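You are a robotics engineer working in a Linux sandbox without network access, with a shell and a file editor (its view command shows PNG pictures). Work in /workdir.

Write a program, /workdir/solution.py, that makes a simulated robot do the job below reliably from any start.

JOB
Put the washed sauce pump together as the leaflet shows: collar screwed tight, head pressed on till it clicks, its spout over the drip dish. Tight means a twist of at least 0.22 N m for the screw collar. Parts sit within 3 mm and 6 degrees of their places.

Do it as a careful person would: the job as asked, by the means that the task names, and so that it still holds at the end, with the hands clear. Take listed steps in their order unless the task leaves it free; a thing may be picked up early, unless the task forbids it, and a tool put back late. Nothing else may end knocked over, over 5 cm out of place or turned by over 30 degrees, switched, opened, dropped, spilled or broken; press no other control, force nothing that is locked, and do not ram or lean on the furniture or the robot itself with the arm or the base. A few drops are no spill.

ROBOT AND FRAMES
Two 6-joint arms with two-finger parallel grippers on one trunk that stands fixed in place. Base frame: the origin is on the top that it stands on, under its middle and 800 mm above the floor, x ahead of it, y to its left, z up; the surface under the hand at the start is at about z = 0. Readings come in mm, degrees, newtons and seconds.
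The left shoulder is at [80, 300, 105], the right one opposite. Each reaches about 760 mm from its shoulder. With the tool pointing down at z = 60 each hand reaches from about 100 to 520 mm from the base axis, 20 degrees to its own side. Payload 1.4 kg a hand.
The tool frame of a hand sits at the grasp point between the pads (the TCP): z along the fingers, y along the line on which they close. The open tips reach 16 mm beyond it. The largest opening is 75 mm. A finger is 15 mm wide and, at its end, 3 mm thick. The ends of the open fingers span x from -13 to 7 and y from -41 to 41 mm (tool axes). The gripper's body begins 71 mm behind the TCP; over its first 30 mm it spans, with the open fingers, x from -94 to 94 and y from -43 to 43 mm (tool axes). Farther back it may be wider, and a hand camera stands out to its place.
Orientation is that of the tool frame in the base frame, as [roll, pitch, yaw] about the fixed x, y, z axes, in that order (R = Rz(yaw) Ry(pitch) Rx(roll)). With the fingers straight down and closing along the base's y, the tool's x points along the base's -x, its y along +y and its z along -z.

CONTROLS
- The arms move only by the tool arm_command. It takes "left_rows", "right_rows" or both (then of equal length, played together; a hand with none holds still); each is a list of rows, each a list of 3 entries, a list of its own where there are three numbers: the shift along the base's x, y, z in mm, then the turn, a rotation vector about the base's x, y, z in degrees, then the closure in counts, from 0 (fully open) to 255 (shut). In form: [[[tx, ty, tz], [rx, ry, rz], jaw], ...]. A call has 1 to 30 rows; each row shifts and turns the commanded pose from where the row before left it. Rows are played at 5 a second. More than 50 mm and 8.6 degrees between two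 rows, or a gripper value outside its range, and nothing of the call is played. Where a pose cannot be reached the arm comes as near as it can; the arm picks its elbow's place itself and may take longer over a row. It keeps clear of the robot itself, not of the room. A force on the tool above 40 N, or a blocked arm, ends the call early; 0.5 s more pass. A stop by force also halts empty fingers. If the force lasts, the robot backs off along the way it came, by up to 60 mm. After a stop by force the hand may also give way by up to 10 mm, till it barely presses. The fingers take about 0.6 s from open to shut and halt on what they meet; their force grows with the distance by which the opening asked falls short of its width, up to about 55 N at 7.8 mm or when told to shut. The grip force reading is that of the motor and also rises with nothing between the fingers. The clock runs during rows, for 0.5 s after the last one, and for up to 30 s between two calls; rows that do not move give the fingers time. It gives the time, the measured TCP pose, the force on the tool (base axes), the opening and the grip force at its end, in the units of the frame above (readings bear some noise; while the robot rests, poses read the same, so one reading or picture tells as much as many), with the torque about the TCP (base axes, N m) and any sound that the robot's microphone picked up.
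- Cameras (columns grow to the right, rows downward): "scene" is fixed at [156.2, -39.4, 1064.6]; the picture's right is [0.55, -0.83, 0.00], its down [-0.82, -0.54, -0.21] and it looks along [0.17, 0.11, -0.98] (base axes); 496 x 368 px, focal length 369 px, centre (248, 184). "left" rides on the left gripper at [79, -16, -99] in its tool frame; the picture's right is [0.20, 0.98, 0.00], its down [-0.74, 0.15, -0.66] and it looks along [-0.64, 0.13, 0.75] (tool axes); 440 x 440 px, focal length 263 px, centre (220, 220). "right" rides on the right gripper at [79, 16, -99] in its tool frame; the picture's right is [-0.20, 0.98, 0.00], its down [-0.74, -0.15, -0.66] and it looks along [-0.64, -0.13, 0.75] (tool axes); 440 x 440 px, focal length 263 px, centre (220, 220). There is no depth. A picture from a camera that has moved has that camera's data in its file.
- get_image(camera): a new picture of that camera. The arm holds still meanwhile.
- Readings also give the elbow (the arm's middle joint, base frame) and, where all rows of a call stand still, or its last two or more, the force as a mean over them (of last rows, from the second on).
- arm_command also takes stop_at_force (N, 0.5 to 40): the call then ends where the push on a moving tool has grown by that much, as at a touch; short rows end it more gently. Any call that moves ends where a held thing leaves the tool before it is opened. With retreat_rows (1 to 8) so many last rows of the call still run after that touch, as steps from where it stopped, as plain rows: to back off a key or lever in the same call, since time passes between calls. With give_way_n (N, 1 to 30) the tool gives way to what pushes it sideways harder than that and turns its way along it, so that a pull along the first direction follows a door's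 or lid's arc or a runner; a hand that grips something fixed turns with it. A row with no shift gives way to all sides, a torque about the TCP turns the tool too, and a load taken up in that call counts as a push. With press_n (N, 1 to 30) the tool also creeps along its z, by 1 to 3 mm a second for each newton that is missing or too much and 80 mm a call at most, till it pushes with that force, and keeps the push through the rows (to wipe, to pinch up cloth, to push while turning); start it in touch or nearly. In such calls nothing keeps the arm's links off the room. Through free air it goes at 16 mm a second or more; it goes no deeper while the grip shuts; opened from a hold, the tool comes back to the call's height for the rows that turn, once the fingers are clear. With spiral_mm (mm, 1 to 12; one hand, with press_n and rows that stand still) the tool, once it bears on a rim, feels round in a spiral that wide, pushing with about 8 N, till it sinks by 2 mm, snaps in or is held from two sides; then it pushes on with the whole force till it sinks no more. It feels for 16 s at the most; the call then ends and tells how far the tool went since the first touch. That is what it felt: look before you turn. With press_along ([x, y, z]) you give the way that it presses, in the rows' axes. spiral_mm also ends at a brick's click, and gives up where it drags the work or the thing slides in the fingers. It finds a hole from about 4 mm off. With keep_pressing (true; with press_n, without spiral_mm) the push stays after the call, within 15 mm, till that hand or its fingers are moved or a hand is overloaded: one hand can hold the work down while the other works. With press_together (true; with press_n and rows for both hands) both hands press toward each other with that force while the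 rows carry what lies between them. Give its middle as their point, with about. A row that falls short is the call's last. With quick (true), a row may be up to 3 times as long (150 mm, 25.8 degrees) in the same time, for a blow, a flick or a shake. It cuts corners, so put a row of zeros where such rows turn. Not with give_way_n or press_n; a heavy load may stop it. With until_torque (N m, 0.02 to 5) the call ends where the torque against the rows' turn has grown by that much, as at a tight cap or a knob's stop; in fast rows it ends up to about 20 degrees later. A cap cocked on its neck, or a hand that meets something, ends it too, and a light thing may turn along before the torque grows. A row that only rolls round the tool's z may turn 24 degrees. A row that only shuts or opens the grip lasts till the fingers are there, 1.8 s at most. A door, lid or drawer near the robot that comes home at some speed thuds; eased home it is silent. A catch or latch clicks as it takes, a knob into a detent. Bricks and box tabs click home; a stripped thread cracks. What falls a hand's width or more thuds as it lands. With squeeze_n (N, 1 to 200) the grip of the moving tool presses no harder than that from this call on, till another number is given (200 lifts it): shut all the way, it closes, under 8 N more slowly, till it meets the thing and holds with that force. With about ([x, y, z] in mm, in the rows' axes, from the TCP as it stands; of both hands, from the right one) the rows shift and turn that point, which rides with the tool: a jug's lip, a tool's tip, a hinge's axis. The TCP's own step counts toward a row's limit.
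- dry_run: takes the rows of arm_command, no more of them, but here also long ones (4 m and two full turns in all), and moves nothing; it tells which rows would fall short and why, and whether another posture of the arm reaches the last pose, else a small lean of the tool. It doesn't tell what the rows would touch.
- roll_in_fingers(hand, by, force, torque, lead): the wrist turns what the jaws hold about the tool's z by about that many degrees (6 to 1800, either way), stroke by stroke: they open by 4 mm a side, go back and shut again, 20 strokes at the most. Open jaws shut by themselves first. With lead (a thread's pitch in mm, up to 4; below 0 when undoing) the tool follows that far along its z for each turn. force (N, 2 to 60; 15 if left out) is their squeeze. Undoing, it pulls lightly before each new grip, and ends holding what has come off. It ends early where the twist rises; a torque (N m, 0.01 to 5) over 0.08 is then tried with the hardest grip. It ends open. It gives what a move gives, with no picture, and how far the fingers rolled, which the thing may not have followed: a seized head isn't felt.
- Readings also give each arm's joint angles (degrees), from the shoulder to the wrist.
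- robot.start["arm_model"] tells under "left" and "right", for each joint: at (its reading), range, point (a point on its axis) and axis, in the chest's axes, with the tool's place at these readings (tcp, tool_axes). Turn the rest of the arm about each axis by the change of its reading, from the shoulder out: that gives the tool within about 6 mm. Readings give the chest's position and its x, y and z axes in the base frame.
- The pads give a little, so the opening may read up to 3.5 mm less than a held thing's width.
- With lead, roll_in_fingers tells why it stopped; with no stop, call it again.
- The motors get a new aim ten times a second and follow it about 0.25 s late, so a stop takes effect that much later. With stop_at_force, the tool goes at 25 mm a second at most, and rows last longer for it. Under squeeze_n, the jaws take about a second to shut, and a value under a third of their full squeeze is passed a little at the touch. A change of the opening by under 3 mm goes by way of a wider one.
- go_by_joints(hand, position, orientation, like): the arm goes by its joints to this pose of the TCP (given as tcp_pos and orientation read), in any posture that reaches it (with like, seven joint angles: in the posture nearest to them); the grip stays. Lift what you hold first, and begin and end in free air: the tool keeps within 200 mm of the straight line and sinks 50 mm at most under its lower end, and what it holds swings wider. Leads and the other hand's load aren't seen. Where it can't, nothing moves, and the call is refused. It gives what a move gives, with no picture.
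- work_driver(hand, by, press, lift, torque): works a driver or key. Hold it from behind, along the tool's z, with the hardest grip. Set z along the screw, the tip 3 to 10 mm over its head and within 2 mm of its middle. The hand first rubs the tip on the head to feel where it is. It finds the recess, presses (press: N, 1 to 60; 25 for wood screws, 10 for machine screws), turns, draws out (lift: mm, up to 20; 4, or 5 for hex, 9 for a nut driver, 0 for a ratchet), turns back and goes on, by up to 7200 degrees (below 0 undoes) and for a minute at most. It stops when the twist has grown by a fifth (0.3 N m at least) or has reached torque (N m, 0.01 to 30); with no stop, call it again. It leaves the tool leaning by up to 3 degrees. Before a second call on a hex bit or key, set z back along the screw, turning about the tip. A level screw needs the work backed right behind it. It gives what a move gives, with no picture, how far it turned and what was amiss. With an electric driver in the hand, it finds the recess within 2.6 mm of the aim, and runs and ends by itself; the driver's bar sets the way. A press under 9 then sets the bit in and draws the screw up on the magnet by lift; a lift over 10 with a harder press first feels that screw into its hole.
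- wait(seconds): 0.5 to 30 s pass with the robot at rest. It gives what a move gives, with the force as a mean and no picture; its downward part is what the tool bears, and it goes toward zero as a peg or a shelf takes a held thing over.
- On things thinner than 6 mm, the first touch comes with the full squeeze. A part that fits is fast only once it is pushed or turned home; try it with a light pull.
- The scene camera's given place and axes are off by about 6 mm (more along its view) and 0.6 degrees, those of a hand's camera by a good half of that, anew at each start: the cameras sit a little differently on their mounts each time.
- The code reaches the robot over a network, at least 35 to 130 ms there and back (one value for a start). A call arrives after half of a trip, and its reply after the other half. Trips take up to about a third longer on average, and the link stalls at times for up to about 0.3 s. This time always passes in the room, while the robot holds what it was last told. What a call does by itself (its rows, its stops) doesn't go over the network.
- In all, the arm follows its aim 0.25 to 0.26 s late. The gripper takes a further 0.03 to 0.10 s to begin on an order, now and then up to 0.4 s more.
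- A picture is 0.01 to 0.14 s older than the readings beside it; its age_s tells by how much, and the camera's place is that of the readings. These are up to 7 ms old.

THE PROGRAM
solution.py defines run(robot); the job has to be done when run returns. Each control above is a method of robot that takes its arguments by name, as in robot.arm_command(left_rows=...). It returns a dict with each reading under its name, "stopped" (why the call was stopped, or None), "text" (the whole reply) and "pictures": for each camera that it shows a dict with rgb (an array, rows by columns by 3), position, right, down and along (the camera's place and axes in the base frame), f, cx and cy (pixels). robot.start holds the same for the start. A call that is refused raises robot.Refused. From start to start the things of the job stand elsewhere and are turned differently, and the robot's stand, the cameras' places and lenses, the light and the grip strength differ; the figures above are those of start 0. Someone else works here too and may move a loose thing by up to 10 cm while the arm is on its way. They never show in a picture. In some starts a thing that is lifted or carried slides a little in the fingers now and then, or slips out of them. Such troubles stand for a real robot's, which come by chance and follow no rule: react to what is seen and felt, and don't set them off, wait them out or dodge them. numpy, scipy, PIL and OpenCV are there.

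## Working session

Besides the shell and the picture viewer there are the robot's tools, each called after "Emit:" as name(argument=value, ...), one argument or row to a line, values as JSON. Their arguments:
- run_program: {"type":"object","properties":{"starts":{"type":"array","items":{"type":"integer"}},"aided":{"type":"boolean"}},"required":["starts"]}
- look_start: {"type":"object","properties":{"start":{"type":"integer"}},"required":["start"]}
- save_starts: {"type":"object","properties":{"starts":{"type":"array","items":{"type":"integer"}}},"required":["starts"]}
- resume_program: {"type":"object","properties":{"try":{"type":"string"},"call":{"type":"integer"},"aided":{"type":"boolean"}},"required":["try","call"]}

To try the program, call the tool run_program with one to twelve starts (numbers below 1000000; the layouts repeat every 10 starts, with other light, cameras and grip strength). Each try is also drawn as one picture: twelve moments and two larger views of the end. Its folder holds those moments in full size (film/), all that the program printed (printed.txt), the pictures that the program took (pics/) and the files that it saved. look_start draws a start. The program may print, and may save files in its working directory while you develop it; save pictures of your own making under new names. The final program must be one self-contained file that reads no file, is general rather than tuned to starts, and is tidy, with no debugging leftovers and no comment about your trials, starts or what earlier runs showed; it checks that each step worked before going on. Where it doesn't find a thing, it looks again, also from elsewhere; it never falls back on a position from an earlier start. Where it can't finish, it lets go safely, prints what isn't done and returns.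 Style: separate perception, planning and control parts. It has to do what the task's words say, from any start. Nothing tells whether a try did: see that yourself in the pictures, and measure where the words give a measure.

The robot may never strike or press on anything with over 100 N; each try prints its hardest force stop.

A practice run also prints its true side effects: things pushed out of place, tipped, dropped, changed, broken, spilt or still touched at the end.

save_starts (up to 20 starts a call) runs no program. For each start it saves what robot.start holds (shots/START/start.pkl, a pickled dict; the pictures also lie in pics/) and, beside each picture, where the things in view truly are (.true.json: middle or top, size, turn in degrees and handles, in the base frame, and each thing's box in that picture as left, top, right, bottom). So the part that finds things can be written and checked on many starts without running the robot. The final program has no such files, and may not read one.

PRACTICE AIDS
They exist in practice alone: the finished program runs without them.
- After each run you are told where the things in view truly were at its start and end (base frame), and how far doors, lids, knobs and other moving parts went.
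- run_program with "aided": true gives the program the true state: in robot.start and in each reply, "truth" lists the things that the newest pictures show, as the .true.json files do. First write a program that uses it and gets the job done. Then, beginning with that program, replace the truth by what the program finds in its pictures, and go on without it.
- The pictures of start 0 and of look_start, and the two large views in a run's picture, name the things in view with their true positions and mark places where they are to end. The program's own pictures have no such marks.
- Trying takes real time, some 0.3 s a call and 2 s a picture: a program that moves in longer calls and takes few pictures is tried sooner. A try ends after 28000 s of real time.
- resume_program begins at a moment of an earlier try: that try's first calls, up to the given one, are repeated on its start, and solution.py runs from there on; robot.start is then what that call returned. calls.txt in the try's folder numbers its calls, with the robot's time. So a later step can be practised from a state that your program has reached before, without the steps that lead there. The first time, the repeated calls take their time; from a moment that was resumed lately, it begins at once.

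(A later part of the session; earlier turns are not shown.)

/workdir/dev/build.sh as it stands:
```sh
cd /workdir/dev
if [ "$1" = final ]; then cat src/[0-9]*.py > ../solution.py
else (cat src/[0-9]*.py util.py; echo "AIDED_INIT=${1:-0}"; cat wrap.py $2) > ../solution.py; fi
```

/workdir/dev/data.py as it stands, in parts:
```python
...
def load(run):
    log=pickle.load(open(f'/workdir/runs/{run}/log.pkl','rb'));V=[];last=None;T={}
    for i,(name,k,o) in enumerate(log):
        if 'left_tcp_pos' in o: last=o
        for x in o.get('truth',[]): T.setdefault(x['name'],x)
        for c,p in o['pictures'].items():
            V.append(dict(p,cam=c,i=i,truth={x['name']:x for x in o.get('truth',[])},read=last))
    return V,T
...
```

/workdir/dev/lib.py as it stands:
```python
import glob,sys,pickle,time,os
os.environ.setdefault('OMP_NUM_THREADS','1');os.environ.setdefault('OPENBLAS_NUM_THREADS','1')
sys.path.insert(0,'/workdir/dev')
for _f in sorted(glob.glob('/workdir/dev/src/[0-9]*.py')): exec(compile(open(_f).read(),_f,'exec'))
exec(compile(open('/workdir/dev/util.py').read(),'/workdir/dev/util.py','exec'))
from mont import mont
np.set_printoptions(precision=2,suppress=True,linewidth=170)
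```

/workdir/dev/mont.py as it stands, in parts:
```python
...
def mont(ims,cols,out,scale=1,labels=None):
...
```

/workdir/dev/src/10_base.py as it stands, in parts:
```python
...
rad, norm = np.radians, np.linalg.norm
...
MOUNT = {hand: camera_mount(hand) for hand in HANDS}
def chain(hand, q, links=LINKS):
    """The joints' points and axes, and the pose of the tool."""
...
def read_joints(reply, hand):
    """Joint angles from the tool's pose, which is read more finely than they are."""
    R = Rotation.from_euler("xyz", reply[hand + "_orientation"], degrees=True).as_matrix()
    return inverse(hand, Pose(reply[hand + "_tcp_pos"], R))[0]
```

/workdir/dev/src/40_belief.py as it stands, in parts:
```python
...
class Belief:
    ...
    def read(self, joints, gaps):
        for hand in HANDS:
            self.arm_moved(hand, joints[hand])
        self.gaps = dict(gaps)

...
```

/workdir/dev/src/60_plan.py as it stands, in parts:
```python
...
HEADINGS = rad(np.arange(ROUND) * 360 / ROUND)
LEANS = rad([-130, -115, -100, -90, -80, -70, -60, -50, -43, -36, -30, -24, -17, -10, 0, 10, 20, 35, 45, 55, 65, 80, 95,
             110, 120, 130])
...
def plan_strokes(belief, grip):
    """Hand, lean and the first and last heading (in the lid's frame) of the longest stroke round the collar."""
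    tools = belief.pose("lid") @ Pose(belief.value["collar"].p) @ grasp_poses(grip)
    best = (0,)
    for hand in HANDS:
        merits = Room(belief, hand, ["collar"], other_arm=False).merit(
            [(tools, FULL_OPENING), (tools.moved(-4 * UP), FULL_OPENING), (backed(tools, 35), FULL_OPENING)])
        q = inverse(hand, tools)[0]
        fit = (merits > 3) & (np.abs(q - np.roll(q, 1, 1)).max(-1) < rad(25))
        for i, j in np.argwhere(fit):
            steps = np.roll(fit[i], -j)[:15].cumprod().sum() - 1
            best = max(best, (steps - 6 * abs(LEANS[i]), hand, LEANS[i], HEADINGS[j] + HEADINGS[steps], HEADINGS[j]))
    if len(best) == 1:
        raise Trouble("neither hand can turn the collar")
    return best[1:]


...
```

```bash
tail -60 /tmp/fake8/trace.txt | cut -c1-200; cd /workdir/dev; cat t.py
```

```text
176  297   . r 5 at (194.8 246.3 65.5) lag (-0.0 0.0 0.0) (-0.0 0.0 0.0) F (0.6 1.1 0.0) T (0.01 -0.01 -0.02) gap 51.3 0.1   
177  300   . r 11 at (194.8 246.3 110.5) lag (-0.0 0.0 -0.0) (0.0 0.0 0.0) F (0.6 1.1 0.0) T (0.01 -0.01 -0.02) gap 51.3 0.1   
178  300   look r coll:0.90/73
178  300  -> pick collar 
178  300  insert collar
178  300   bring collar lid (0.0 0.0 25.0)(0.0 0.0)0 40 0 36
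179  304    . r 19 at (279.3 -136.2 232.5) lag (-0.0 0.0 -0.0) (-0.0 -0.0 0.0) F (0.6 1.1 0.0) T (0.01 -0.01 -0.02) gap 51.3 0.1   
179  304   -> bring None collar@(0.0 0.0 59.0)(-0.0 0.0)0 
179  304   post_observer collar@(0.0 0.0 59.0)(-0.0 0.0)0 40 0
180  308    . l 18 at (307.4 -11.1 313.2) lag (0.0 0.0 0.0) (-0.0 0.0 0.0) F (0.6 -0.1 0.3) T (0.01 0.00 -0.04) gap 40.3 0.1   
180  308   -> post_observer [right,left] collar@(0.0 0.0 59.0)(-0.0 0.0)0 
181  308   look r boar:0.90/97 lid:0.90/87 stan:0.90/146 barr:0.90/60 pist:0.90/44 coll:0.90/73
182  308   look l lid:0.90/85 stan:0.90/128 barr:0.90/61 pist:0.90/32 coll:0.90/36
182  308   enter collar@(0.0 0.0 59.0)(-0.0 0.0)0 40 0 [right,left]
182  308    align collar@(0.0 0.0 59.0)(-0.0 0.0)0 47.00 [right,left]
183  311     . r 12 at (279.3 -136.2 220.5) lag (-0.0 0.0 0.0) (-0.0 -0.0 0.0) F (0.6 1.1 0.0) T (0.01 -0.01 -0.02) gap 51.3 0.1   
184  311     look r boar:0.90/98 lid:0.90/74 stan:0.90/172 barr:0.90/60 pist:0.90/22 coll:0.90/73
185  311     look l lid:0.90/85 stan:0.90/128 barr:0.90/61 pist:0.90/17 coll:0.90/34
185  311    -> align None collar@(0.0 0.0 47.0)(-0.0 0.0)0 
185  311    sink collar@(0.0 0.0 47.0)(-0.0 0.0)0 32 36
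186  314     . r 11 at (279.3 -136.2 205.5) lag (0.0 0.0 -0.0) (-0.0 -0.0 -0.0) F (0.6 1.1 0.0) T (0.01 -0.01 -0.02) gap 51.3 0.1   
186  314    -> sink True collar@(0.0 -0.0 32.0)(0.0 0.0)0 
186  314   -> enter None collar@(0.0 -0.0 32.0)(0.0 0.0)0 
186  314   sink collar@(0.0 -0.0 32.0)(0.0 0.0)0 -7 2 3
187  318    . r 18 at (279.3 -136.2 166.5) lag (0.0 0.0 -0.0) (0.0 0.0 0.0) F (0.6 1.1 0.0) T (0.01 -0.01 -0.02) gap 51.3 0.1   
187  318   -> sink True collar@(0.0 -0.0 -7.0)(-0.0 -0.0)0 
188  318   look r lid:0.90/32 stan:0.90/207 pist:0.90/37 coll:0.90/64
189  318   look l lid:0.90/35 stan:0.90/80 coll:0.90/32
189  318   release collar@(0.0 -0.0 -7.0)(-0.0 -0.0)0 lid
190  320    . r 6 at (279.3 -136.2 166.5) lag (0.0 0.0 -0.0) (0.0 0.0 0.0) F (0.6 1.1 0.0) T (0.01 -0.01 -0.02) gap 74.4 0.1   
191  323    . r 10 at (258.7 -136.9 194.8) lag (-0.0 0.0 -0.0) (-0.0 0.0 0.0) F (0.6 1.1 0.0) T (0.01 -0.01 -0.02) gap 74.4 0.1   
191  323   -> release None collar 
192  323   look r boar:0.90/90 lid:0.90/55 stan:0.90/216 pist:0.90/38 coll:0.90/93
193  323   look l lid:0.90/35 stan:0.90/79 pist:0.90/38 coll:0.90/73
193  323  -> insert None collar 
193  323   truth stand [255.0, -137.0, 98.0] -88.0 0 belief off (0.0 0.0 0.0) rel (255.0 -137.0 48.0)(0.0 0.0)-88
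193  323   truth lid [377.0, 163.0, 69.0] -151.0 0 belief off (-90.0 -298.9 76.5) rel (-0.0 32.0 83.0)(0.0 0.0)-180
193  323   truth barrel [438.0, -104.0, 92.0] 124.0 0 belief off (-151.0 -31.9 27.0) rel (-0.0 -0.0 -56.0)(-0.0 0.0)-20
193  323   truth spring [265.0, 278.0, 68.0] 178.0 0
193  323   truth piston [458.0, -32.0, 86.0] 66.0 0 belief off (-171.0 -103.9 76.5) rel (-0.0 -0.0 50.0)(-0.0 0.0)-50
193  323   truth dish [202.0, 150.0, 64.0] -90.0 0 belief off (0.6 -288.8 -5.0) rel (-0.0 -52.4 1.0)(-0.0 -0.0)-0
193  323   truth collar [194.0, 254.0, 58.0] 56.0 0 belief off (93.0 -389.9 101.0) rel (0.0 -0.0 18.0)(-0.0 -0.0)-130
193  323   truth head [270.0, 155.0, 80.0] 0.0 1 belief off (0.0 0.0 0.0) rel (270.0 188.5 63.5)(-0.0 -0.0)-0
193  323   truth board [292.0, 90.0, 66.0] -90.0 0 belief off (0.0 0.0 0.0) rel (292.0 90.0 48.0)(0.0 -0.0)-90
193  323   truth ball [194.0, -44.0, 55.0] -140.0 0
193  323 screw_collar
193  323  plan_strokes .
193  323   !! Trouble neither hand can turn the collar
193  323  !! Trouble neither hand can turn the collar
193  323   truth stand [255.0, -137.0, 98.0] -88.0 0 belief off (0.0 0.0 0.0) rel (255.0 -137.0 48.0)(0.0 0.0)-88
193  323   truth lid [377.0, 163.0, 69.0] -151.0 0 belief off (-90.0 -298.9 76.5) rel (-0.0 32.0 83.0)(0.0 0.0)-180
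193  323   truth barrel [438.0, -104.0, 92.0] 124.0 0 belief off (-151.0 -31.9 27.0) rel (-0.0 -0.0 -56.0)(-0.0 0.0)-20
193  323   truth spring [265.0, 278.0, 68.0] 178.0 0
193  323   truth piston [458.0, -32.0, 86.0] 66.0 0 belief off (-171.0 -103.9 76.5) rel (-0.0 -0.0 50.0)(-0.0 0.0)-50
193  323   truth dish [202.0, 150.0, 64.0] -90.0 0 belief off (0.6 -288.8 -5.0) rel (-0.0 -52.4 1.0)(-0.0 -0.0)-0
193  323   truth collar [194.0, 254.0, 58.0] 56.0 0 belief off (93.0 -389.9 101.0) rel (0.0 -0.0 18.0)(-0.0 -0.0)-130
193  323   truth head [270.0, 155.0, 80.0] 0.0 1 belief off (0.0 0.0 0.0) rel (270.0 188.5 63.5)(-0.0 -0.0)-0
193  323   truth board [292.0, 90.0, 66.0] -90.0 0 belief off (0.0 0.0 0.0) rel (292.0 90.0 48.0)(0.0 -0.0)-90
193  323   truth ball [194.0, -44.0, 55.0] -140.0 0
193  323 END cpu 12.698400196
from t_plan import *
B,T=truth_belief(3)
for n,part in PARTS.items():
    if n!='head':B.put(n,Pose(part.seat),spread(1,1),part.base)
g=PARTS['collar'].grips[0];tools=B.pose('collar')@grasp_poses(g)
m=Room(B,'right',['collar'],False).merit([(tools,75)])
for l,r in zip(LEANS,m):print('%4.0f'%np.degrees(l),''.join('#' if x>3 else '+' if x>-99 else '.' for x in r))
print(plan_strokes(B,g))
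B,T=truth_belief(0)
for n in('dish','lid'):B.put(n,Pose(PARTS[n].seat),spread(1,1),'stand')
for a in range(0,360,30):
    B.put('barrel',standing(524,-59,48,rad(a))@LYING['barrel'],spread(1,1));o=[];t=time.time()
    try:
        for k in range(3):
            g,spot=plan_transfer(B,'barrel',0);o.append((g.hand,round(g.merit,1),g.grip.width,round(np.degrees(np.arctan2(g.tool.R[2,0],-g.tool.R[2,2]))),None if spot is None else (spot.p.round().tolist(),spot.axis.round(1).tolist())))
            if spot is None:break
            B.put('barrel',spot,spread(1,1))
    except Trouble as e:o.append(e)
    print(a,o,round(time.time()-t))
```

```bash
cd /workdir/dev; python3 - <<'E'
import re
s=open('src/60_plan.py').read()
s=s.replace("""        fit = (merits > 3) & (np.abs(q - np.roll(q, 1, 1)).max(-1) < rad(25))
        for i, j in np.argwhere(fit):
            steps = np.roll(fit[i], -j)[:15].cumprod().sum() - 1
            best = max(best, (steps - 6 * abs(LEANS[i]), hand, LEANS[i], HEADINGS[j] + HEADINGS[steps], HEADINGS[j]))
""","""        for least in (3, 0, -4):
            fit = (merits > least) & (np.abs(q - np.roll(q, 1, 1)).max(-1) < rad(25))
            for i, j in np.argwhere(fit):
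                steps = np.roll(fit[i], -j)[:15].cumprod().sum() - 1
                if steps > 2:
                    best = max(best, (20 + 2 * least + steps - 6 * abs(LEANS[i]), hand, LEANS[i],
                                      HEADINGS[j] + HEADINGS[steps], HEADINGS[j]))
""")
open('src/60_plan.py','w').write(s)
E
sh build.sh 1; python3 fake.py 8 | tail -3; tail -40 /tmp/fake8/trace.txt | cut -c1-160 | head -30; free -m
```

```text
8 t 684 pics 137 calls 413 cpu 21
399  662    look l lid:0.90/39 stan:0.90/151 coll:0.90/93 head:0.90/28
400  662    look r boar:0.90/64 lid:0.90/55 stan:0.90/187 coll:0.90/93 head:0.90/43
401  665    . l 15 at (284.4 -131.7 207.9) lag (0.0 0.0 0.0) (0.0 0.0 0.0) F (0.6 -0.1 0.3) T (0.01 0.00 -0.04) gap 38.2 0.1 {'press_n': 16, 'press_along': [4.7
402  665    look l lid:0.90/39 stan:0.90/151 coll:0.90/93 head:0.90/28
403  665    look r boar:0.90/64 lid:0.90/55 stan:0.90/187 coll:0.90/93 head:0.90/43
404  669    . l 15 at (284.4 -131.7 207.9) lag (0.0 0.0 0.0) (0.0 0.0 0.0) F (0.6 -0.1 0.3) T (0.01 0.00 -0.04) gap 38.2 0.1 {'press_n': 25, 'press_along': [4.7
405  669    look l lid:0.90/39 stan:0.90/151 coll:0.90/93 head:0.90/28
406  669    look r boar:0.90/64 lid:0.90/55 stan:0.90/187 coll:0.90/93 head:0.90/43
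407  671    . l 8 at (284.4 -131.7 214.9) lag (-0.0 -0.0 -0.0) (0.0 0.0 -0.0) F (0.6 -0.1 0.3) T (0.01 0.00 -0.04) gap 38.2 0.1   
407  671   -> press_head None head@(-0.0 0.0 -0.0)(0.0 0.0)-0 
407  671   release head@(-0.0 0.0 -0.0)(0.0 0.0)-0 piston
408  673    . l 6 at (284.4 -131.7 214.9) lag (-0.0 -0.0 -0.0) (0.0 0.0 -0.0) F (0.6 -0.1 0.3) T (0.01 0.00 -0.04) gap 61.2 0.1   
409  675    . l 10 at (271.7 -111.5 240.5) lag (-0.0 -0.0 0.0) (-0.0 0.0 -0.0) F (0.6 -0.1 0.3) T (0.01 0.00 -0.04) gap 61.2 0.1   
409  675   -> release None head 
410  675   look l lid:0.90/33 stan:0.90/137 pist:0.90/12 coll:0.90/94 head:0.90/44
411  675   look r boar:0.90/64 lid:0.90/55 stan:0.90/187 pist:0.90/12 coll:0.90/95 head:0.90/71
411  675  -> insert None head 
411  675   truth stand [255.0, -137.0, 98.0] -88.0 0 belief off (0.0 0.0 0.0) rel (255.0 -137.0 48.0)(0.0 -0.0)-88
411  675   truth lid [377.0, 163.0, 69.0] -151.0 0 belief off (-90.0 -298.9 76.5) rel (-0.0 32.0 83.0)(0.0 0.0)-180
411  675   truth barrel [438.0, -104.0, 92.0] 124.0 0 belief off (-151.0 -31.9 27.0) rel (-0.0 -0.0 -56.0)(-0.0 0.0)-20
411  675   truth spring [265.0, 278.0, 68.0] 178.0 0
411  675   truth piston [458.0, -32.0, 86.0] 66.0 0 belief off (-171.0 -103.9 76.5) rel (-0.0 0.0 50.0)(0.0 0.0)-50
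411  675   truth dish [202.0, 150.0, 64.0] -90.0 0 belief off (0.6 -288.8 -5.0) rel (-0.0 -52.4 1.0)(-0.0 -0.0)-0
411  675   truth collar [194.0, 254.0, 58.0] 56.0 0 belief off (93.0 -389.9 101.0) rel (0.0 -0.0 18.0)(-0.0 -0.0)-130
411  675   truth head [270.0, 155.0, 80.0] 0.0 1 belief off (29.5 -321.9 123.5) rel (-0.0 0.0 62.0)(0.0 0.0)-0
411  675   truth board [292.0, 90.0, 66.0] -90.0 0 belief off (0.0 0.0 0.0) rel (292.0 90.0 48.0)(0.0 -0.0)-90
411  675   truth ball [194.0, -44.0, 55.0] -140.0 0
412  681 . l 26 at (270.0 400.0 260.0) lag (-0.0 -0.0 -0.0) (-0.0 -0.0 0.0) F (0.6 -0.1 0.3) T (0.01 0.00 -0.04) gap 61.2 0.1   
413  684 . r 11 at (270.0 -400.0 260.0) lag (0.0 -0.0 0.0) (0.0 0.0 -0.0) F (0.6 1.1 0.0) T (0.01 -0.01 -0.02) gap 75.0 0.1   
413  684   truth stand [255.0, -137.0, 98.0] -88.0 0 belief off (0.0 0.0 0.0) rel (255.0 -137.0 48.0)(0.0 -0.0)-88
               total        used        free      shared  buff/cache   available
Mem:            3984         331        3578          13         293        3653
Swap:              0           0           0
```

Emit:
run_program(
  starts=[1,2,3,4,5,7,8,9],
  aided=true,
)

```text
start 1: the program ran to its end; ended at 311 s after 160 calls; force stops 0; side effects: kp barrel is still touched; picture: runs/007_start1/film.png
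truly, at the start (base frame, mm): sauce pump stand middle [233.0, -108.0, 96.0], turned 24.0 degrees; pump lid middle [403.0, 266.0, 69.0], turned 68.0 degrees; pump barrel middle [366.0, -30.0, 92.0], turned -47.0 degrees; return spring middle [255.0, 365.0, 68.0], turned 106.0 degrees; piston middle [427.0, 24.0, 86.0], turned -86.0 degrees; drip dish middle [202.0, 252.0, 64.0], turned -89.0 degrees; screw collar middle [179.0, 85.0, 64.0], turned 17.0 degrees; pump head middle [270.0, 257.0, 80.0], turned 1.0 degrees; bun bottom middle [321.0, -267.0, 28.0]; tomato slice middle [345.0, -380.0, 22.0]; pump drying board middle [293.0, 193.0, 66.0], turned -89.0 degrees; tongs middle [457.0, 439.0, 63.0], turned -2.0 degrees; bun bottom middle [218.0, -268.0, 28.0]; part-fried beef patty middle [597.0, -278.0, 68.0]; bamboo board middle [276.0, -430.0, 10.0], turned -85.0 degrees; drip tray middle [526.0, -451.0, 23.0], slid to 0.0 (shut 0.0, open 85.0)
truly, at the end (base frame, mm): sauce pump stand middle [233.0, -108.0, 96.0], turned 24.0 degrees; pump lid middle [221.0, -82.0, 153.0], turned 24.0 degrees; pump barrel middle [234.0, -79.0, 217.0], turned -67.0 degrees; valve ball middle [302.0, 101.0, 61.0], turned -164.0 degrees; return spring middle [255.0, 365.0, 68.0], turned 106.0 degrees; piston middle [427.0, 24.0, 86.0], turned -86.0 degrees; screw collar middle [179.0, 85.0, 64.0], turned 17.0 degrees; pump head middle [270.0, 257.0, 80.0], turned 1.0 degrees; dial middle [240.0, 450.0, 96.0], turned to 0.0 degrees (shut 0.0, open 355.0); kitchen timer middle [240.0, 450.0, 65.0], turned -65.0 degrees; tongs middle [457.0, 439.0, 63.0], turned -2.0 degrees; pump drying board middle [293.0, 193.0, 66.0], turned -89.0 degrees; bun bottom middle [218.0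, -268.0, 28.0]; bun bottom middle [321.0, -267.0, 28.0]; tomato slice middle [210.0, -394.0, 22.0]; tomato slice middle [345.0, -380.0, 22.0]
truly, parts that move: drip tray slides from 0 (shut) to 85 (open) mm: 0 at the start, 0 to 0 on the way, 0 at the end; dial turns from 0 (shut) to 355 (open) degrees: 0 at the start, 0 to 0 on the way, 0 at the end
Not done: the barrel does not go in

start 2: the program ran to its end; ended at 23 s after 14 calls; force stops 0; side effects: none; picture: runs/007_start2/film.png
truly, at the start (base frame, mm): sauce pump stand middle [340.0, -124.0, 98.0], turned -128.0 degrees; pump lid middle [410.0, 195.0, 69.0], turned -90.0 degrees; pump barrel middle [517.0, 109.0, 92.0], turned -21.0 degrees; valve ball middle [371.0, 75.0, 61.0], turned 41.0 degrees; return spring middle [321.0, 75.0, 74.0], turned -168.0 degrees; piston middle [460.0, 85.0, 92.0], turned -33.0 degrees; drip dish middle [244.0, 276.0, 63.0], turned 100.0 degrees; screw collar middle [228.0, 66.0, 64.0], turned 145.0 degrees; pump head middle [320.0, 205.0, 80.0], turned 0.0 degrees; bun bottom middle [371.0, -317.0, 28.0]; tongs middle [507.0, 389.0, 63.0], turned -2.0 degrees; kitchen timer middle [290.0, 400.0, 65.0], turned -65.0 degrees; bun bottom middle [268.0, -318.0, 28.0]; tomato slice middle [395.0, -430.0, 22.0]; pump drying board middle [342.0, 140.0, 66.0], turned -90.0 degrees; bamboo board middle [326.0, -480.0, 10.0], turned -85.0 degrees
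truly, at the end (base frame, mm): sauce pump stand middle [340.0, -124.0, 98.0], turned -128.0 degrees; pump lid middle [410.0, 195.0, 69.0], turned -90.0 degrees; pump barrel middle [517.0, 109.0, 92.0], turned -21.0 degrees; valve ball middle [371.0, 75.0, 61.0], turned 41.0 degrees; return spring middle [321.0, 75.0, 74.0], turned -168.0 degrees; piston middle [460.0, 85.0, 92.0], turned -33.0 degrees; drip dish middle [244.0, 276.0, 63.0], turned 100.0 degrees; screw collar middle [228.0, 66.0, 64.0], turned 145.0 degrees; pump head middle [320.0, 205.0, 80.0], turned 0.0 degrees; dial middle [290.0, 400.0, 96.0], turned to 0.0 degrees (shut 0.0, open 355.0); kitchen timer middle [290.0, 400.0, 65.0], turned -65.0 degrees; tongs middle [507.0, 389.0, 63.0], turned -2.0 degrees; tomato slice middle [260.0, -444.0, 22.0]; bun bottom middle [268.0, -318.0, 28.0]; pump drying board middle [342.0, 140.0, 66.0], turned -90.0 degrees; bun bottom middle [371.0, -317.0, 28.0]
truly, parts that move: drip tray slides from 0 (shut) to 85 (open) mm: 0 at the start, 0 to 0 on the way, 0 at the end; dial turns from 0 (shut) to 355 (open) degrees: 0 at the start, 0 to 0 on the way, 0 at the end
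Not done: stopped in row 11 (left hand): the arm was blocked (forearm on something outside); the commanded pose is now the measured one

start 3: the program ran to its end; ended at 681 s after 355 calls; force stops 0; side effects: kp head is still touched; picture: runs/007_start3/film.png
truly, at the start (base frame, mm): sauce pump stand middle [355.0, -119.0, 98.0], turned -25.0 degrees; pump lid middle [456.0, 228.0, 68.0], turned -107.0 degrees; pump barrel middle [433.0, 106.0, 98.0], turned 75.0 degrees; valve ball middle [269.0, 38.0, 61.0], turned 54.0 degrees; return spring middle [269.0, 78.0, 74.0], turned 25.0 degrees; piston middle [494.0, -11.0, 86.0], turned -76.0 degrees; drip dish middle [269.0, 268.0, 64.0], turned 73.0 degrees; screw collar middle [365.0, 118.0, 64.0], turned -2.0 degrees; pump head middle [329.0, 222.0, 80.0], turned -6.0 degrees; bun bottom middle [371.0, -317.0, 28.0]; tongs middle [507.0, 389.0, 63.0], turned -2.0 degrees; dial middle [290.0, 400.0, 96.0], turned to 0.0 degrees (shut 0.0, open 355.0); kitchen timer middle [290.0, 400.0, 65.0], turned -65.0 degrees; bun bottom middle [268.0, -318.0, 28.0]; pump drying board middle [344.0, 155.0, 66.0], turned -96.0 degrees; tomato slice middle [395.0, -430.0, 22.0]
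truly, at the end (base frame, mm): sauce pump stand middle [366.0, -132.0, 98.0], turned -27.0 degrees; pump lid middle [382.0, -107.0, 154.0], turned 153.0 degrees; piston middle [384.0, -109.0, 182.0], turned -99.0 degrees; drip dish middle [343.0, -177.0, 65.0], turned -27.0 degrees; screw collar middle [382.0, -107.0, 167.0], turned -4.0 degrees; pump head middle [353.0, -111.0, 219.0], turned -91.0 degrees; bun bottom middle [371.0, -317.0, 28.0]; bun bottom middle [268.0, -318.0, 28.0]; pump drying board middle [344.0, 155.0, 66.0], turned -96.0 degrees; sauce pump leaflet middle [660.0, 85.0, 181.0], turned -90.0 degrees; part-fried beef patty middle [647.0, -328.0, 68.0]; bamboo board middle [326.0, -480.0, 10.0], turned -85.0 degrees
truly, parts that move: dial turns from 0 (shut) to 355 (open) degrees: 0 at the start, 0 to 0 on the way, 0 at the end; drip tray slides from 0 (shut) to 85 (open) mm: 0 at the start, 0 to 0 on the way, 0 at the end
Not done: stopped in row 15 (left hand): the arm was blocked; the commanded pose is now the measured one

start 4: the program ran to its end; ended at 70 s after 34 calls; force stops 0; side effects: none; picture: runs/007_start4/film.png
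truly, at the start (base frame, mm): sauce pump stand middle [313.0, -106.0, 98.0], turned 174.0 degrees; pump lid middle [453.0, 203.0, 69.0], turned -92.0 degrees; pump barrel middle [551.0, -20.0, 92.0], turned -71.0 degrees; valve ball middle [378.0, 217.0, 61.0], turned -59.0 degrees; return spring middle [337.0, 128.0, 74.0], turned 172.0 degrees; piston middle [572.0, 33.0, 86.0], turned 144.0 degrees; drip dish middle [266.0, 186.0, 64.0], turned -99.0 degrees; screw collar middle [282.0, 55.0, 64.0], turned 126.0 degrees; pump head middle [312.0, 297.0, 62.0], turned -78.0 degrees; bun bottom middle [421.0, -317.0, 28.0]; dial middle [340.0, 400.0, 96.0], turned to 0.0 degrees (shut 0.0, open 355.0); bun bottom middle [318.0, -318.0, 28.0]; kitchen timer middle [340.0, 400.0, 65.0], turned -65.0 degrees; pump drying board middle [383.0, 150.0, 66.0], turned -92.0 degrees; tomato slice middle [445.0, -430.0, 22.0]; tongs middle [557.0, 389.0, 63.0], turned -2.0 degrees
truly, at the end (base frame, mm): sauce pump stand middle [313.0, -106.0, 98.0], turned 174.0 degrees; pump lid middle [453.0, 203.0, 69.0], turned -92.0 degrees; pump barrel middle [551.0, -20.0, 92.0], turned -71.0 degrees; valve ball middle [378.0, 217.0, 61.0], turned -59.0 degrees; return spring middle [337.0, 128.0, 74.0], turned 172.0 degrees; piston middle [572.0, 33.0, 86.0], turned 144.0 degrees; drip dish middle [266.0, 186.0, 64.0], turned -99.0 degrees; screw collar middle [282.0, 55.0, 64.0], turned 126.0 degrees; pump head middle [312.0, 297.0, 62.0], turned -78.0 degrees; pump drying board middle [383.0, 150.0, 66.0], turned -92.0 degrees; dial middle [340.0, 400.0, 96.0], turned to 0.0 degrees (shut 0.0, open 355.0); kitchen timer middle [340.0, 400.0, 65.0], turned -65.0 degrees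; tomato slice middle [310.0, -444.0, 22.0]; bun bottom middle [318.0, -318.0, 28.0]; bamboo board middle [376.0, -480.0, 10.0], turned -85.0 degrees; lettuce leaf middle [337.0, -546.0, 21.0], its own corners [[312.0, -495.0, 19.0], [286.0, -579.0, 21.0], [377.0, -574.0, 27.0], [376.0, -499.0, 23.0]], 100% lying open
truly, parts that move: dial turns from 0 (shut) to 355 (open) degrees: 0 at the start, 0 to 0 on the way, 0 at the end
Not done: the dish is not where it was

start 5: the program ran to its end; ended at 11 s after 4 calls; force stops 0; side effects: none; picture: runs/007_start5/film.png
truly, at the start (base frame, mm): sauce pump stand middle [325.0, -211.0, 96.0], turned -27.0 degrees; pump lid middle [410.0, 145.0, 69.0], turned -90.0 degrees; pump barrel middle [496.0, -133.0, 92.0], turned -111.0 degrees; return spring middle [354.0, 255.0, 68.0], turned 176.0 degrees; piston middle [509.0, -68.0, 86.0], turned 45.0 degrees; drip dish middle [271.0, 264.0, 58.0], turned 4.0 degrees; screw collar middle [232.0, 60.0, 64.0], turned -91.0 degrees; pump head middle [283.0, 149.0, 68.0], turned 100.0 degrees; bun bottom middle [371.0, -367.0, 28.0]; dial middle [290.0, 350.0, 96.0], turned to 0.0 degrees (shut 0.0, open 355.0); tongs middle [507.0, 339.0, 63.0], turned -2.0 degrees; kitchen timer middle [290.0, 350.0, 65.0], turned -65.0 degrees; bun bottom middle [268.0, -368.0, 28.0]; tomato slice middle [395.0, -480.0, 22.0]; pump drying board middle [342.0, 90.0, 66.0], turned -90.0 degrees; tomato slice middle [260.0, -494.0, 22.0]
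truly, at the end (base frame, mm): sauce pump stand middle [325.0, -211.0, 96.0], turned -27.0 degrees; pump lid middle [410.0, 145.0, 69.0], turned -90.0 degrees; pump barrel middle [496.0, -133.0, 92.0], turned -111.0 degrees; return spring middle [354.0, 255.0, 68.0], turned 176.0 degrees; piston middle [509.0, -68.0, 86.0], turned 45.0 degrees; drip dish middle [271.0, 264.0, 58.0], turned 4.0 degrees; screw collar middle [232.0, 60.0, 64.0], turned -91.0 degrees; pump head middle [283.0, 149.0, 68.0], turned 100.0 degrees; dial middle [290.0, 350.0, 96.0], turned to 0.0 degrees (shut 0.0, open 355.0); kitchen timer middle [290.0, 350.0, 65.0], turned -65.0 degrees; tongs middle [507.0, 339.0, 63.0], turned -2.0 degrees; bun bottom middle [268.0, -368.0, 28.0]; tomato slice middle [260.0, -494.0, 22.0]; bun bottom middle [371.0, -367.0, 28.0]; tomato slice middle [395.0, -480.0, 22.0]; bamboo board middle [326.0, -530.0, 10.0], turned -85.0 degrees
truly, parts that move: dial turns from 0 (shut) to 355 (open) degrees: 0 at the start, 0 to 0 on the way, 0 at the end
Not done: stopped in row 11 (left hand): the arm was blocked; the commanded pose is now the measured one

start 7: the program ran to its end; ended at 11 s after 4 calls; force stops 0; side effects: none; picture: runs/007_start7/film.png
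truly, at the start (base frame, mm): sauce pump stand middle [340.0, -168.0, 98.0], turned -142.0 degrees; pump lid middle [408.0, 141.0, 69.0], turned -90.0 degrees; pump barrel middle [461.0, -13.0, 98.0], turned 67.0 degrees; return spring middle [226.0, -19.0, 74.0], turned 152.0 degrees; piston middle [523.0, 143.0, 86.0], turned 1.0 degrees; drip dish middle [244.0, 232.0, 61.0], turned 8.0 degrees; screw collar middle [241.0, 106.0, 64.0], turned 162.0 degrees; pump head middle [318.0, 151.0, 80.0], turned 0.0 degrees; bun bottom middle [371.0, -367.0, 28.0]; dial middle [290.0, 350.0, 96.0], turned to 0.0 degrees (shut 0.0, open 355.0); tongs middle [507.0, 339.0, 63.0], turned -2.0 degrees; kitchen timer middle [290.0, 350.0, 65.0], turned -65.0 degrees; bun bottom middle [268.0, -368.0, 28.0]; tomato slice middle [395.0, -480.0, 22.0]; pump drying board middle [340.0, 86.0, 66.0], turned -90.0 degrees; bamboo board middle [326.0, -530.0, 10.0], turned -85.0 degrees
truly, at the end (base frame, mm): sauce pump stand middle [340.0, -168.0, 98.0], turned -142.0 degrees; pump lid middle [408.0, 141.0, 69.0], turned -90.0 degrees; pump barrel middle [461.0, -13.0, 98.0], turned 67.0 degrees; return spring middle [226.0, -19.0, 74.0], turned 152.0 degrees; piston middle [523.0, 143.0, 86.0], turned 1.0 degrees; drip dish middle [244.0, 232.0, 61.0], turned 8.0 degrees; screw collar middle [241.0, 106.0, 64.0], turned 162.0 degrees; pump head middle [318.0, 151.0, 80.0], turned 0.0 degrees; dial middle [290.0, 350.0, 96.0], turned to 0.0 degrees (shut 0.0, open 355.0); kitchen timer middle [290.0, 350.0, 65.0], turned -65.0 degrees; tongs middle [507.0, 339.0, 63.0], turned -2.0 degrees; bun bottom middle [268.0, -368.0, 28.0]; tomato slice middle [260.0, -494.0, 22.0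]; bun bottom middle [371.0, -367.0, 28.0]; tomato slice middle [395.0, -480.0, 22.0]; bamboo board middle [326.0, -530.0, 10.0], turned -85.0 degrees
truly, parts that move: dial turns from 0 (shut) to 355 (open) degrees: 0 at the start, 0 to 0 on the way, 0 at the end
Not done: stopped in row 12 (left hand): the arm was blocked; the commanded pose is now the measured one

start 8: the program ran to its end; ended at 11 s after 4 calls; force stops 0; side effects: none; picture: runs/007_start8/film.png
truly, at the start (base frame, mm): sauce pump stand middle [255.0, -137.0, 98.0], turned -88.0 degrees; pump lid middle [377.0, 163.0, 69.0], turned -151.0 degrees; pump barrel middle [438.0, -104.0, 92.0], turned 124.0 degrees; return spring middle [265.0, 278.0, 68.0], turned 178.0 degrees; piston middle [458.0, -32.0, 86.0], turned 66.0 degrees; drip dish middle [202.0, 150.0, 64.0], turned -90.0 degrees; screw collar middle [194.0, 254.0, 58.0], turned 56.0 degrees; pump head middle [270.0, 155.0, 80.0], turned 0.0 degrees; tongs middle [457.0, 339.0, 63.0], turned -2.0 degrees; bun bottom middle [321.0, -367.0, 28.0]; kitchen timer middle [240.0, 350.0, 65.0], turned -65.0 degrees; tomato slice middle [345.0, -480.0, 22.0]; bun bottom middle [218.0, -368.0, 28.0]; part-fried beef patty middle [597.0, -378.0, 68.0]; pump drying board middle [292.0, 90.0, 66.0], turned -90.0 degrees; bamboo board middle [276.0, -530.0, 10.0], turned -85.0 degrees
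truly, at the end (base frame, mm): sauce pump stand middle [255.0, -137.0, 98.0], turned -88.0 degrees; pump lid middle [377.0, 163.0, 69.0], turned -151.0 degrees; pump barrel middle [438.0, -104.0, 92.0], turned 124.0 degrees; return spring middle [265.0, 278.0, 68.0], turned 178.0 degrees; piston middle [458.0, -32.0, 86.0], turned 66.0 degrees; drip dish middle [202.0, 150.0, 64.0], turned -90.0 degrees; screw collar middle [194.0, 254.0, 58.0], turned 56.0 degrees; pump head middle [270.0, 155.0, 80.0], turned 0.0 degrees; dial middle [240.0, 350.0, 96.0], turned to 0.0 degrees (shut 0.0, open 355.0); kitchen timer middle [240.0, 350.0, 65.0], turned -65.0 degrees; tongs middle [457.0, 339.0, 63.0], turned -2.0 degrees; bun bottom middle [218.0, -368.0, 28.0]; bun bottom middle [321.0, -367.0, 28.0]; tomato slice middle [210.0, -494.0, 22.0]; tomato slice middle [345.0, -480.0, 22.0]; bamboo board middle [276.0, -530.0, 10.0], turned -85.0 degrees
truly, parts that move: dial turns from 0 (shut) to 355 (open) degrees: 0 at the start, 0 to 0 on the way, 0 at the end
Not done: stopped in row 15 (left hand): the arm was blocked; the commanded pose is now the measured one

start 9: the program ran to its end; ended at 11 s after 4 calls; force stops 0; side effects: none; picture: runs/007_start9/film.png
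truly, at the start (base frame, mm): sauce pump stand middle [232.0, -123.0, 98.0], turned -94.0 degrees; pump lid middle [360.0, 145.0, 69.0], turned -90.0 degrees; pump barrel middle [416.0, -14.0, 98.0], turned 42.0 degrees; return spring middle [256.0, 67.0, 74.0], turned 153.0 degrees; piston middle [342.0, 43.0, 92.0], turned 129.0 degrees; drip dish middle [205.0, 188.0, 64.0], turned -91.0 degrees; screw collar middle [171.0, 13.0, 64.0], turned -48.0 degrees; pump head middle [270.0, 155.0, 80.0], turned 0.0 degrees; tongs middle [457.0, 339.0, 63.0], turned -2.0 degrees; bun bottom middle [321.0, -367.0, 28.0]; dial middle [240.0, 350.0, 96.0], turned to 0.0 degrees (shut 0.0, open 355.0); kitchen timer middle [240.0, 350.0, 65.0], turned -65.0 degrees; bun bottom middle [218.0, -368.0, 28.0]; tomato slice middle [345.0, -480.0, 22.0]; part-fried beef patty middle [597.0, -378.0, 68.0]; pump drying board middle [292.0, 90.0, 66.0], turned -90.0 degrees
truly, at the end (base frame, mm): sauce pump stand middle [232.0, -123.0, 98.0], turned -94.0 degrees; pump lid middle [360.0, 145.0, 69.0], turned -90.0 degrees; pump barrel middle [416.0, -14.0, 98.0], turned 42.0 degrees; return spring middle [256.0, 67.0, 74.0], turned 153.0 degrees; piston middle [342.0, 43.0, 92.0], turned 129.0 degrees; drip dish middle [205.0, 188.0, 64.0], turned -91.0 degrees; screw collar middle [171.0, 13.0, 64.0], turned -48.0 degrees; pump head middle [270.0, 155.0, 80.0], turned 0.0 degrees; dial middle [240.0, 350.0, 96.0], turned to 0.0 degrees (shut 0.0, open 355.0); kitchen timer middle [240.0, 350.0, 65.0], turned -65.0 degrees; tongs middle [457.0, 339.0, 63.0], turned -2.0 degrees; bun bottom middle [218.0, -368.0, 28.0]; bun bottom middle [321.0, -367.0, 28.0]; tomato slice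 middle [210.0, -494.0, 22.0]; tomato slice middle [345.0, -480.0, 22.0]; bamboo board middle [276.0, -530.0, 10.0], turned -85.0 degrees
truly, parts that move: dial turns from 0 (shut) to 355 (open) degrees: 0 at the start, 0 to 0 on the way, 0 at the end
Not done: stopped in row 15 (left hand): the arm was blocked (forearm on something outside); the commanded pose is now the measured one
```

```bash
cd /workdir/runs; for s in 5 7 8 9; do grep -v truth 007_start$s/trace.txt | cut -c1-260| tail -7 | head -4; done; grep -v truth 007_start2/trace.txt | cut -c1-220 | tail -8; cat 007_start9/calls.txt | cut -c1-300
```

```text
  3    8  find_stand_and_board .
  3    8   look s boar:0.89/206 stan:0.74/310~(0.1 1.2 1.2 2.5)
  3    8  sweep . 12 150.00
  4   11   . l 16 at (352.4 342.0 243.0) lag (-55.3 5.2 18.8) (22.6 -12.9 -22.1) F (-0.1 0.8 0.6) T (0.03 -0.12 -0.08) gap 75.2 0.1  stopped in row 11 (left hand): the arm was blocked; the commanded pose is now the measured one 
  3    8  find_stand_and_board .
  3    8   look s boar:0.82/205 stan:0.84/345~(1.2 -0.1 1.3 3.6)
  3    8  sweep . 12 150.00
  4   11   . l 16 at (366.2 341.1 238.8) lag (-39.0 7.7 14.6) (18.7 -11.0 -18.0) F (1.4 1.1 1.0) T (-0.03 -0.02 -0.04) gap 75.0 0.0  stopped in row 12 (left hand): the arm was blocked; the commanded pose is now the measured one 
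  3    8  find_stand_and_board .
  3    8   look s boar:0.78/207 stan:0.51/350
  3    8  sweep . 12 150.00
  4   11   . l 16 at (335.8 320.3 255.8) lag (-22.0 -16.9 31.6) (7.5 -7.0 -6.2) F (-0.9 -1.1 -0.2) T (0.02 0.04 -0.01) gap 75.1 0.0  stopped in row 15 (left hand): the arm was blocked; the commanded pose is now the measured one 
  3    8  find_stand_and_board .
  3    8   look s boar:0.82/207 stan:0.88/347
  3    8  sweep . 12 150.00
  4   12   . l 16 at (341.2 318.0 253.9) lag (-17.0 -19.4 29.7) (4.8 -5.5 -4.7) F (-1.0 -3.5 -2.4) T (0.00 0.01 0.04) gap 75.1 0.0  stopped in row 15 (left hand): the arm was blocked (forearm on something outside); the commanded pose is now the measured one 
 10   19   . l 14 at (373.8 260.8 212.5) lag (0.4 -0.2 -0.7) (0.2 0.4 -0.2) F (1.1 0.8 0.2) T (0.04 0.00 -0.02) gap 75.0 0.0   
 11   19   look l boar:0.88/74
 12   21   . l 7 at (303.1 176.1 205.4) lag (2.5 2.0 0.4) (0.4 0.0 0.3) F (-0.8 -0.4 -0.5) T (0.04 0.03 0.03) gap 75.0 0.0   
 13   21   look l boar:0.81/163 stan:1.00/16~(0.3 -0.4 2.8 0.3)
 14   23   . l 13 at (352.0 353.7 200.0) lag (26.4 -119.7 2.4) (1.0 -2.2 -24.9) F (3.1 1.0 0.9) T (-0.13 0.05 0.04) gap 75.0 0.2  stopped in row 11 (left hand): the arm was blocked (forearm on something outside); the com
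 14   23   !! Stopped stopped in row 11 (left hand): the arm was blocked (forearm on something outside); the commanded pose is now the measured one
 14   23  !! Stopped stopped in row 11 (left hand): the arm was blocked (forearm on something outside); the commanded pose is now the measured one
 14   23 END cpu 1.090726504
1 3.9 s arm_command
2 7.7 s arm_command
3 7.7 s get_image
4 11.5 s arm_command
```

View /workdir/runs/007_start9/film.png

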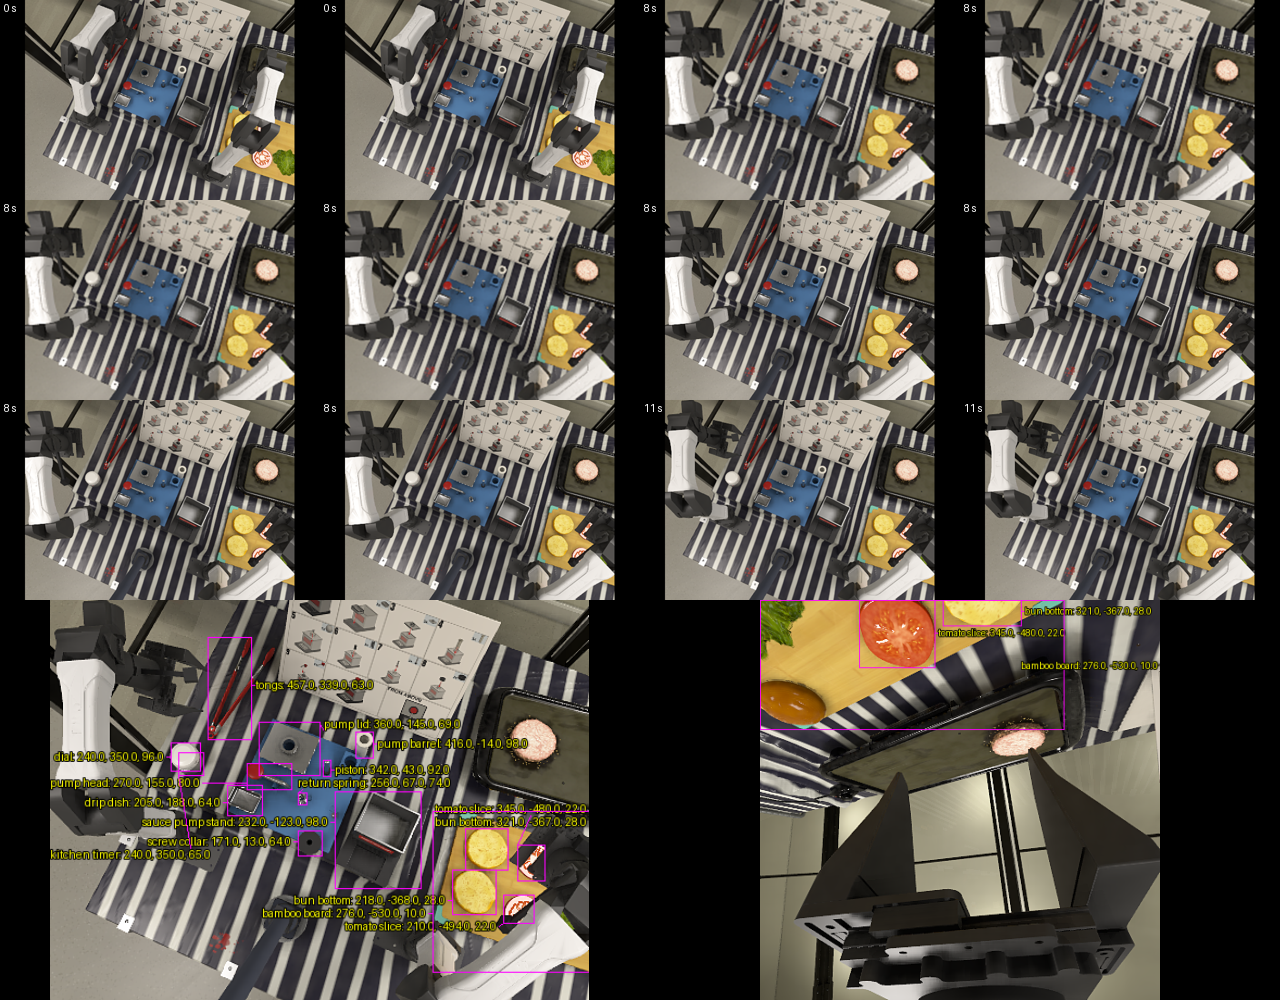

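```bash
cd /workdir/dev; cat > tp.py <<'E'
from lib import *
def tape(run):
    f=open(f'/workdir/runs/{run}/tape.pkl','rb');o=[]
    while True:
        try:o.append(pickle.load(f))
        except EOFError:return o
E
cat > t.py <<'E'
from tp import *
for s in (2,5,7,8,9):
    T=tape(f'007_start{s}');r=T[-1][2];q=read_joints(r,'left');p,a,t=chain('left',q)
    print(s,np.degrees(q).round(),'elbow',p[2].round(),'wrist',p[3].round(),p[4].round(),'tcp',t.p.round(),'cam',(t@MOUNT['left']).p.round(), T[0][2]['chest position'] if 'chest position' in T[0][2] else '')
print(T[-1][2]['text'])
ims=[]
for s in (9,2,3,1):
    im=cv2.imread(f'/workdir/runs/007_start{s}/raw/003_scene.png');ims.append(cv2.resize((255*(im[:260,:250]/255)**.6).astype(np.uint8),None,fx=2.2,fy=2.2,interpolation=cv2.INTER_CUBIC))
cv2.imwrite('v/a.png',np.vstack([np.hstack(ims[:2]),np.hstack(ims[2:])]))
E
python3 t.py; cat mont.py
```

```text
2 [  39.  -12.   23.   69.  -41. -105.] elbow [ 34. 279. 363.] wrist [231. 436. 374.] [241. 444. 301.] tcp [351. 352. 207.] cam [356. 368. 333.] [-0.1, 0.1, 104.9]
5 [ 27.  -4.  -2.  76. -23. -43.] elbow [ 60. 300. 368.] wrist [272. 406. 456.] [294. 417. 386.] tcp [352. 342. 243.] cam [287. 285. 337.] [-0.0, 0.1, 105.1]
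7 [ 26.  -2.  -3.  76. -24. -49.] elbow [ 71. 305. 369.] wrist [286. 411. 449.] [307. 422. 379.] tcp [366. 341. 239.] cam [308. 287. 339.] [-0.0, -0.1, 105.1]
8 [ 29.  -8.   2.  81. -30. -61.] elbow [ 44. 291. 366.] wrist [251. 406. 453.] [268. 416. 382.] tcp [336. 320. 256.] cam [295. 278. 369.] [0.0, 0.0, 104.9]
9 [ 29.  -7.   2.  81. -31. -63.] elbow [ 50. 294. 367.] wrist [259. 409. 449.] [274. 418. 377.] tcp [341. 318. 254.] cam [304. 280. 370.] [0.1, -0.2, 105.2]
t: 11.5
left_tcp_pos: [341.2, 318.0, 253.9]
left_orientation: [-152.0, -19.8, -96.8]
left_wrist_force: [-1.0, -3.5, -2.4]
left_wrist_torque: [0.0, 0.01, 0.04]
left_finger_gap: 75.1
left_finger_force: 0.0
left_joint angles: [-28.8, -7.0, 0.0, 91.8, 81.1, 58.9, 63.4]
left_elbow: [49.0, 296.1, 369.3]
right_tcp_pos: [270.2, -398.3, 260.5]
right_orientation: [179.9, 34.5, 165.0]
right_wrist_force: [-0.1, 0.2, 0.3]
right_wrist_torque: [-0.01, 0.01, 0.03]
right_finger_gap: 75.0
right_finger_force: 0.0
right_joint angles: [-28.5, -22.1, 0.0, 93.7, 74.7, 82.3, -11.2]
right_elbow: [-8.7, -260.6, 351.7]
left joints allow a turn about the tool's z of: [200.0, -50.0]
the left forearm leant on something, up to 33 N
chest position: [0.1, -0.2, 105.2]
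chest axes: [[1.0, 0.0, 0.0], [0.0, 1.0, 0.0], [0.0, 0.0, 1.0]]
stops so far: 1
stopped in row 15 (left hand): the arm was blocked (forearm on something outside); the commanded pose is now the measured one
import cv2,sys,numpy as np
def mont(ims,cols,out,scale=1,labels=None):
    o=[]
    for i,im in enumerate(ims):
        if isinstance(im,str): im=cv2.imread(im)
        if scale!=1: im=cv2.resize(im,None,fx=scale,fy=scale,interpolation=cv2.INTER_CUBIC if scale>1 else cv2.INTER_AREA)
        im=np.ascontiguousarray(im).copy()
        if labels: cv2.putText(im,str(labels[i]),(3,14),0,0.45,(255,0,255),1,cv2.LINE_AA)
        o.append(im)
    H=max(i.shape[0] for i in o);W=max(i.shape[1] for i in o)
    o=[cv2.copyMakeBorder(i,0,H-i.shape[0],0,W-i.shape[1],0) for i in o]
    while len(o)%cols:o.append(np.zeros_like(o[0]))
    cv2.imwrite(out,np.vstack([np.hstack(o[i:i+cols]) for i in range(0,len(o),cols)]))
if __name__=='__main__':
    f=sys.argv[3:];mont(f,int(sys.argv[1]),'/workdir/dev/v/a.png',float(sys.argv[2]),[x.split('/')[-1][:-4] for x in f])
```

View /workdir/dev/v/a.png

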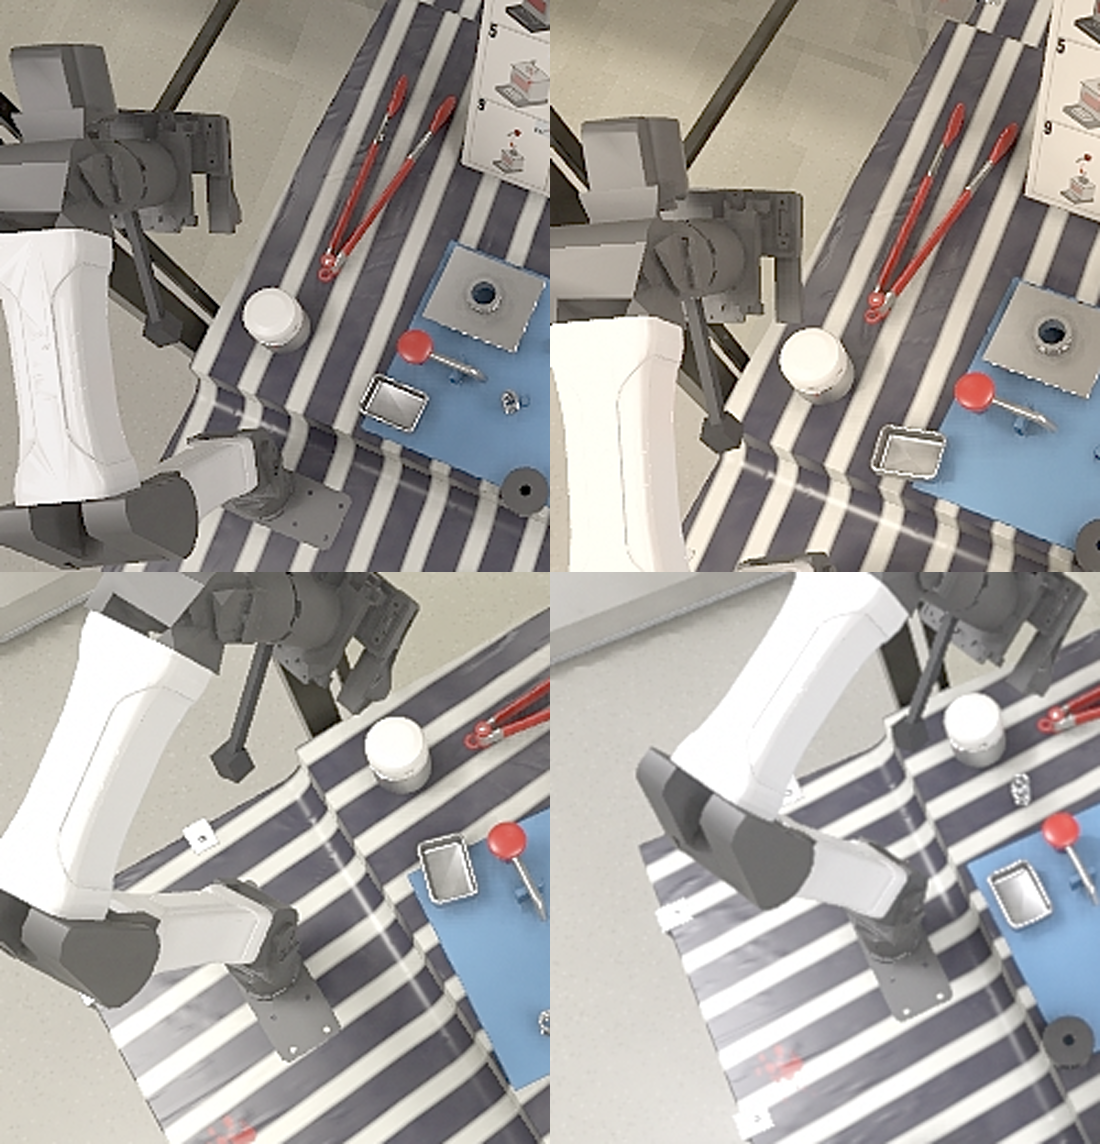

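```bash
cd /workdir/runs; ls 007_start3/film 007_start1/film; cd ../dev; python3 - <<'E'
from tp import *
fs=sorted(glob.glob('/workdir/runs/007_start3/film/*'))[3:5]+sorted(glob.glob('/workdir/runs/007_start1/film/*'))[3:5]
ims=[(255*(cv2.imread(f)/255)**.6).astype(np.uint8) for f in fs if f.endswith('png')]
print([i.shape for i in ims]);mont(ims,2,'v/a.png',1.2)
E
```

```text
007_start1/film:
00_0s.png
01_25s.png
02_51s.png
03_84s.png
04_110s.png
05_135s.png
06_147s.png
07_185s.png
08_225s.png
09_259s.png
10_287s.png
11_311s.png

007_start3/film:
00_0s.png
01_19s.png
02_67s.png
03_93s.png
04_119s.png
05_158s.png
06_223s.png
07_285s.png
08_357s.png
09_441s.png
10_611s.png
11_681s.png
[(400, 640, 3), (400, 640, 3), (400, 640, 3), (400, 640, 3)]
```

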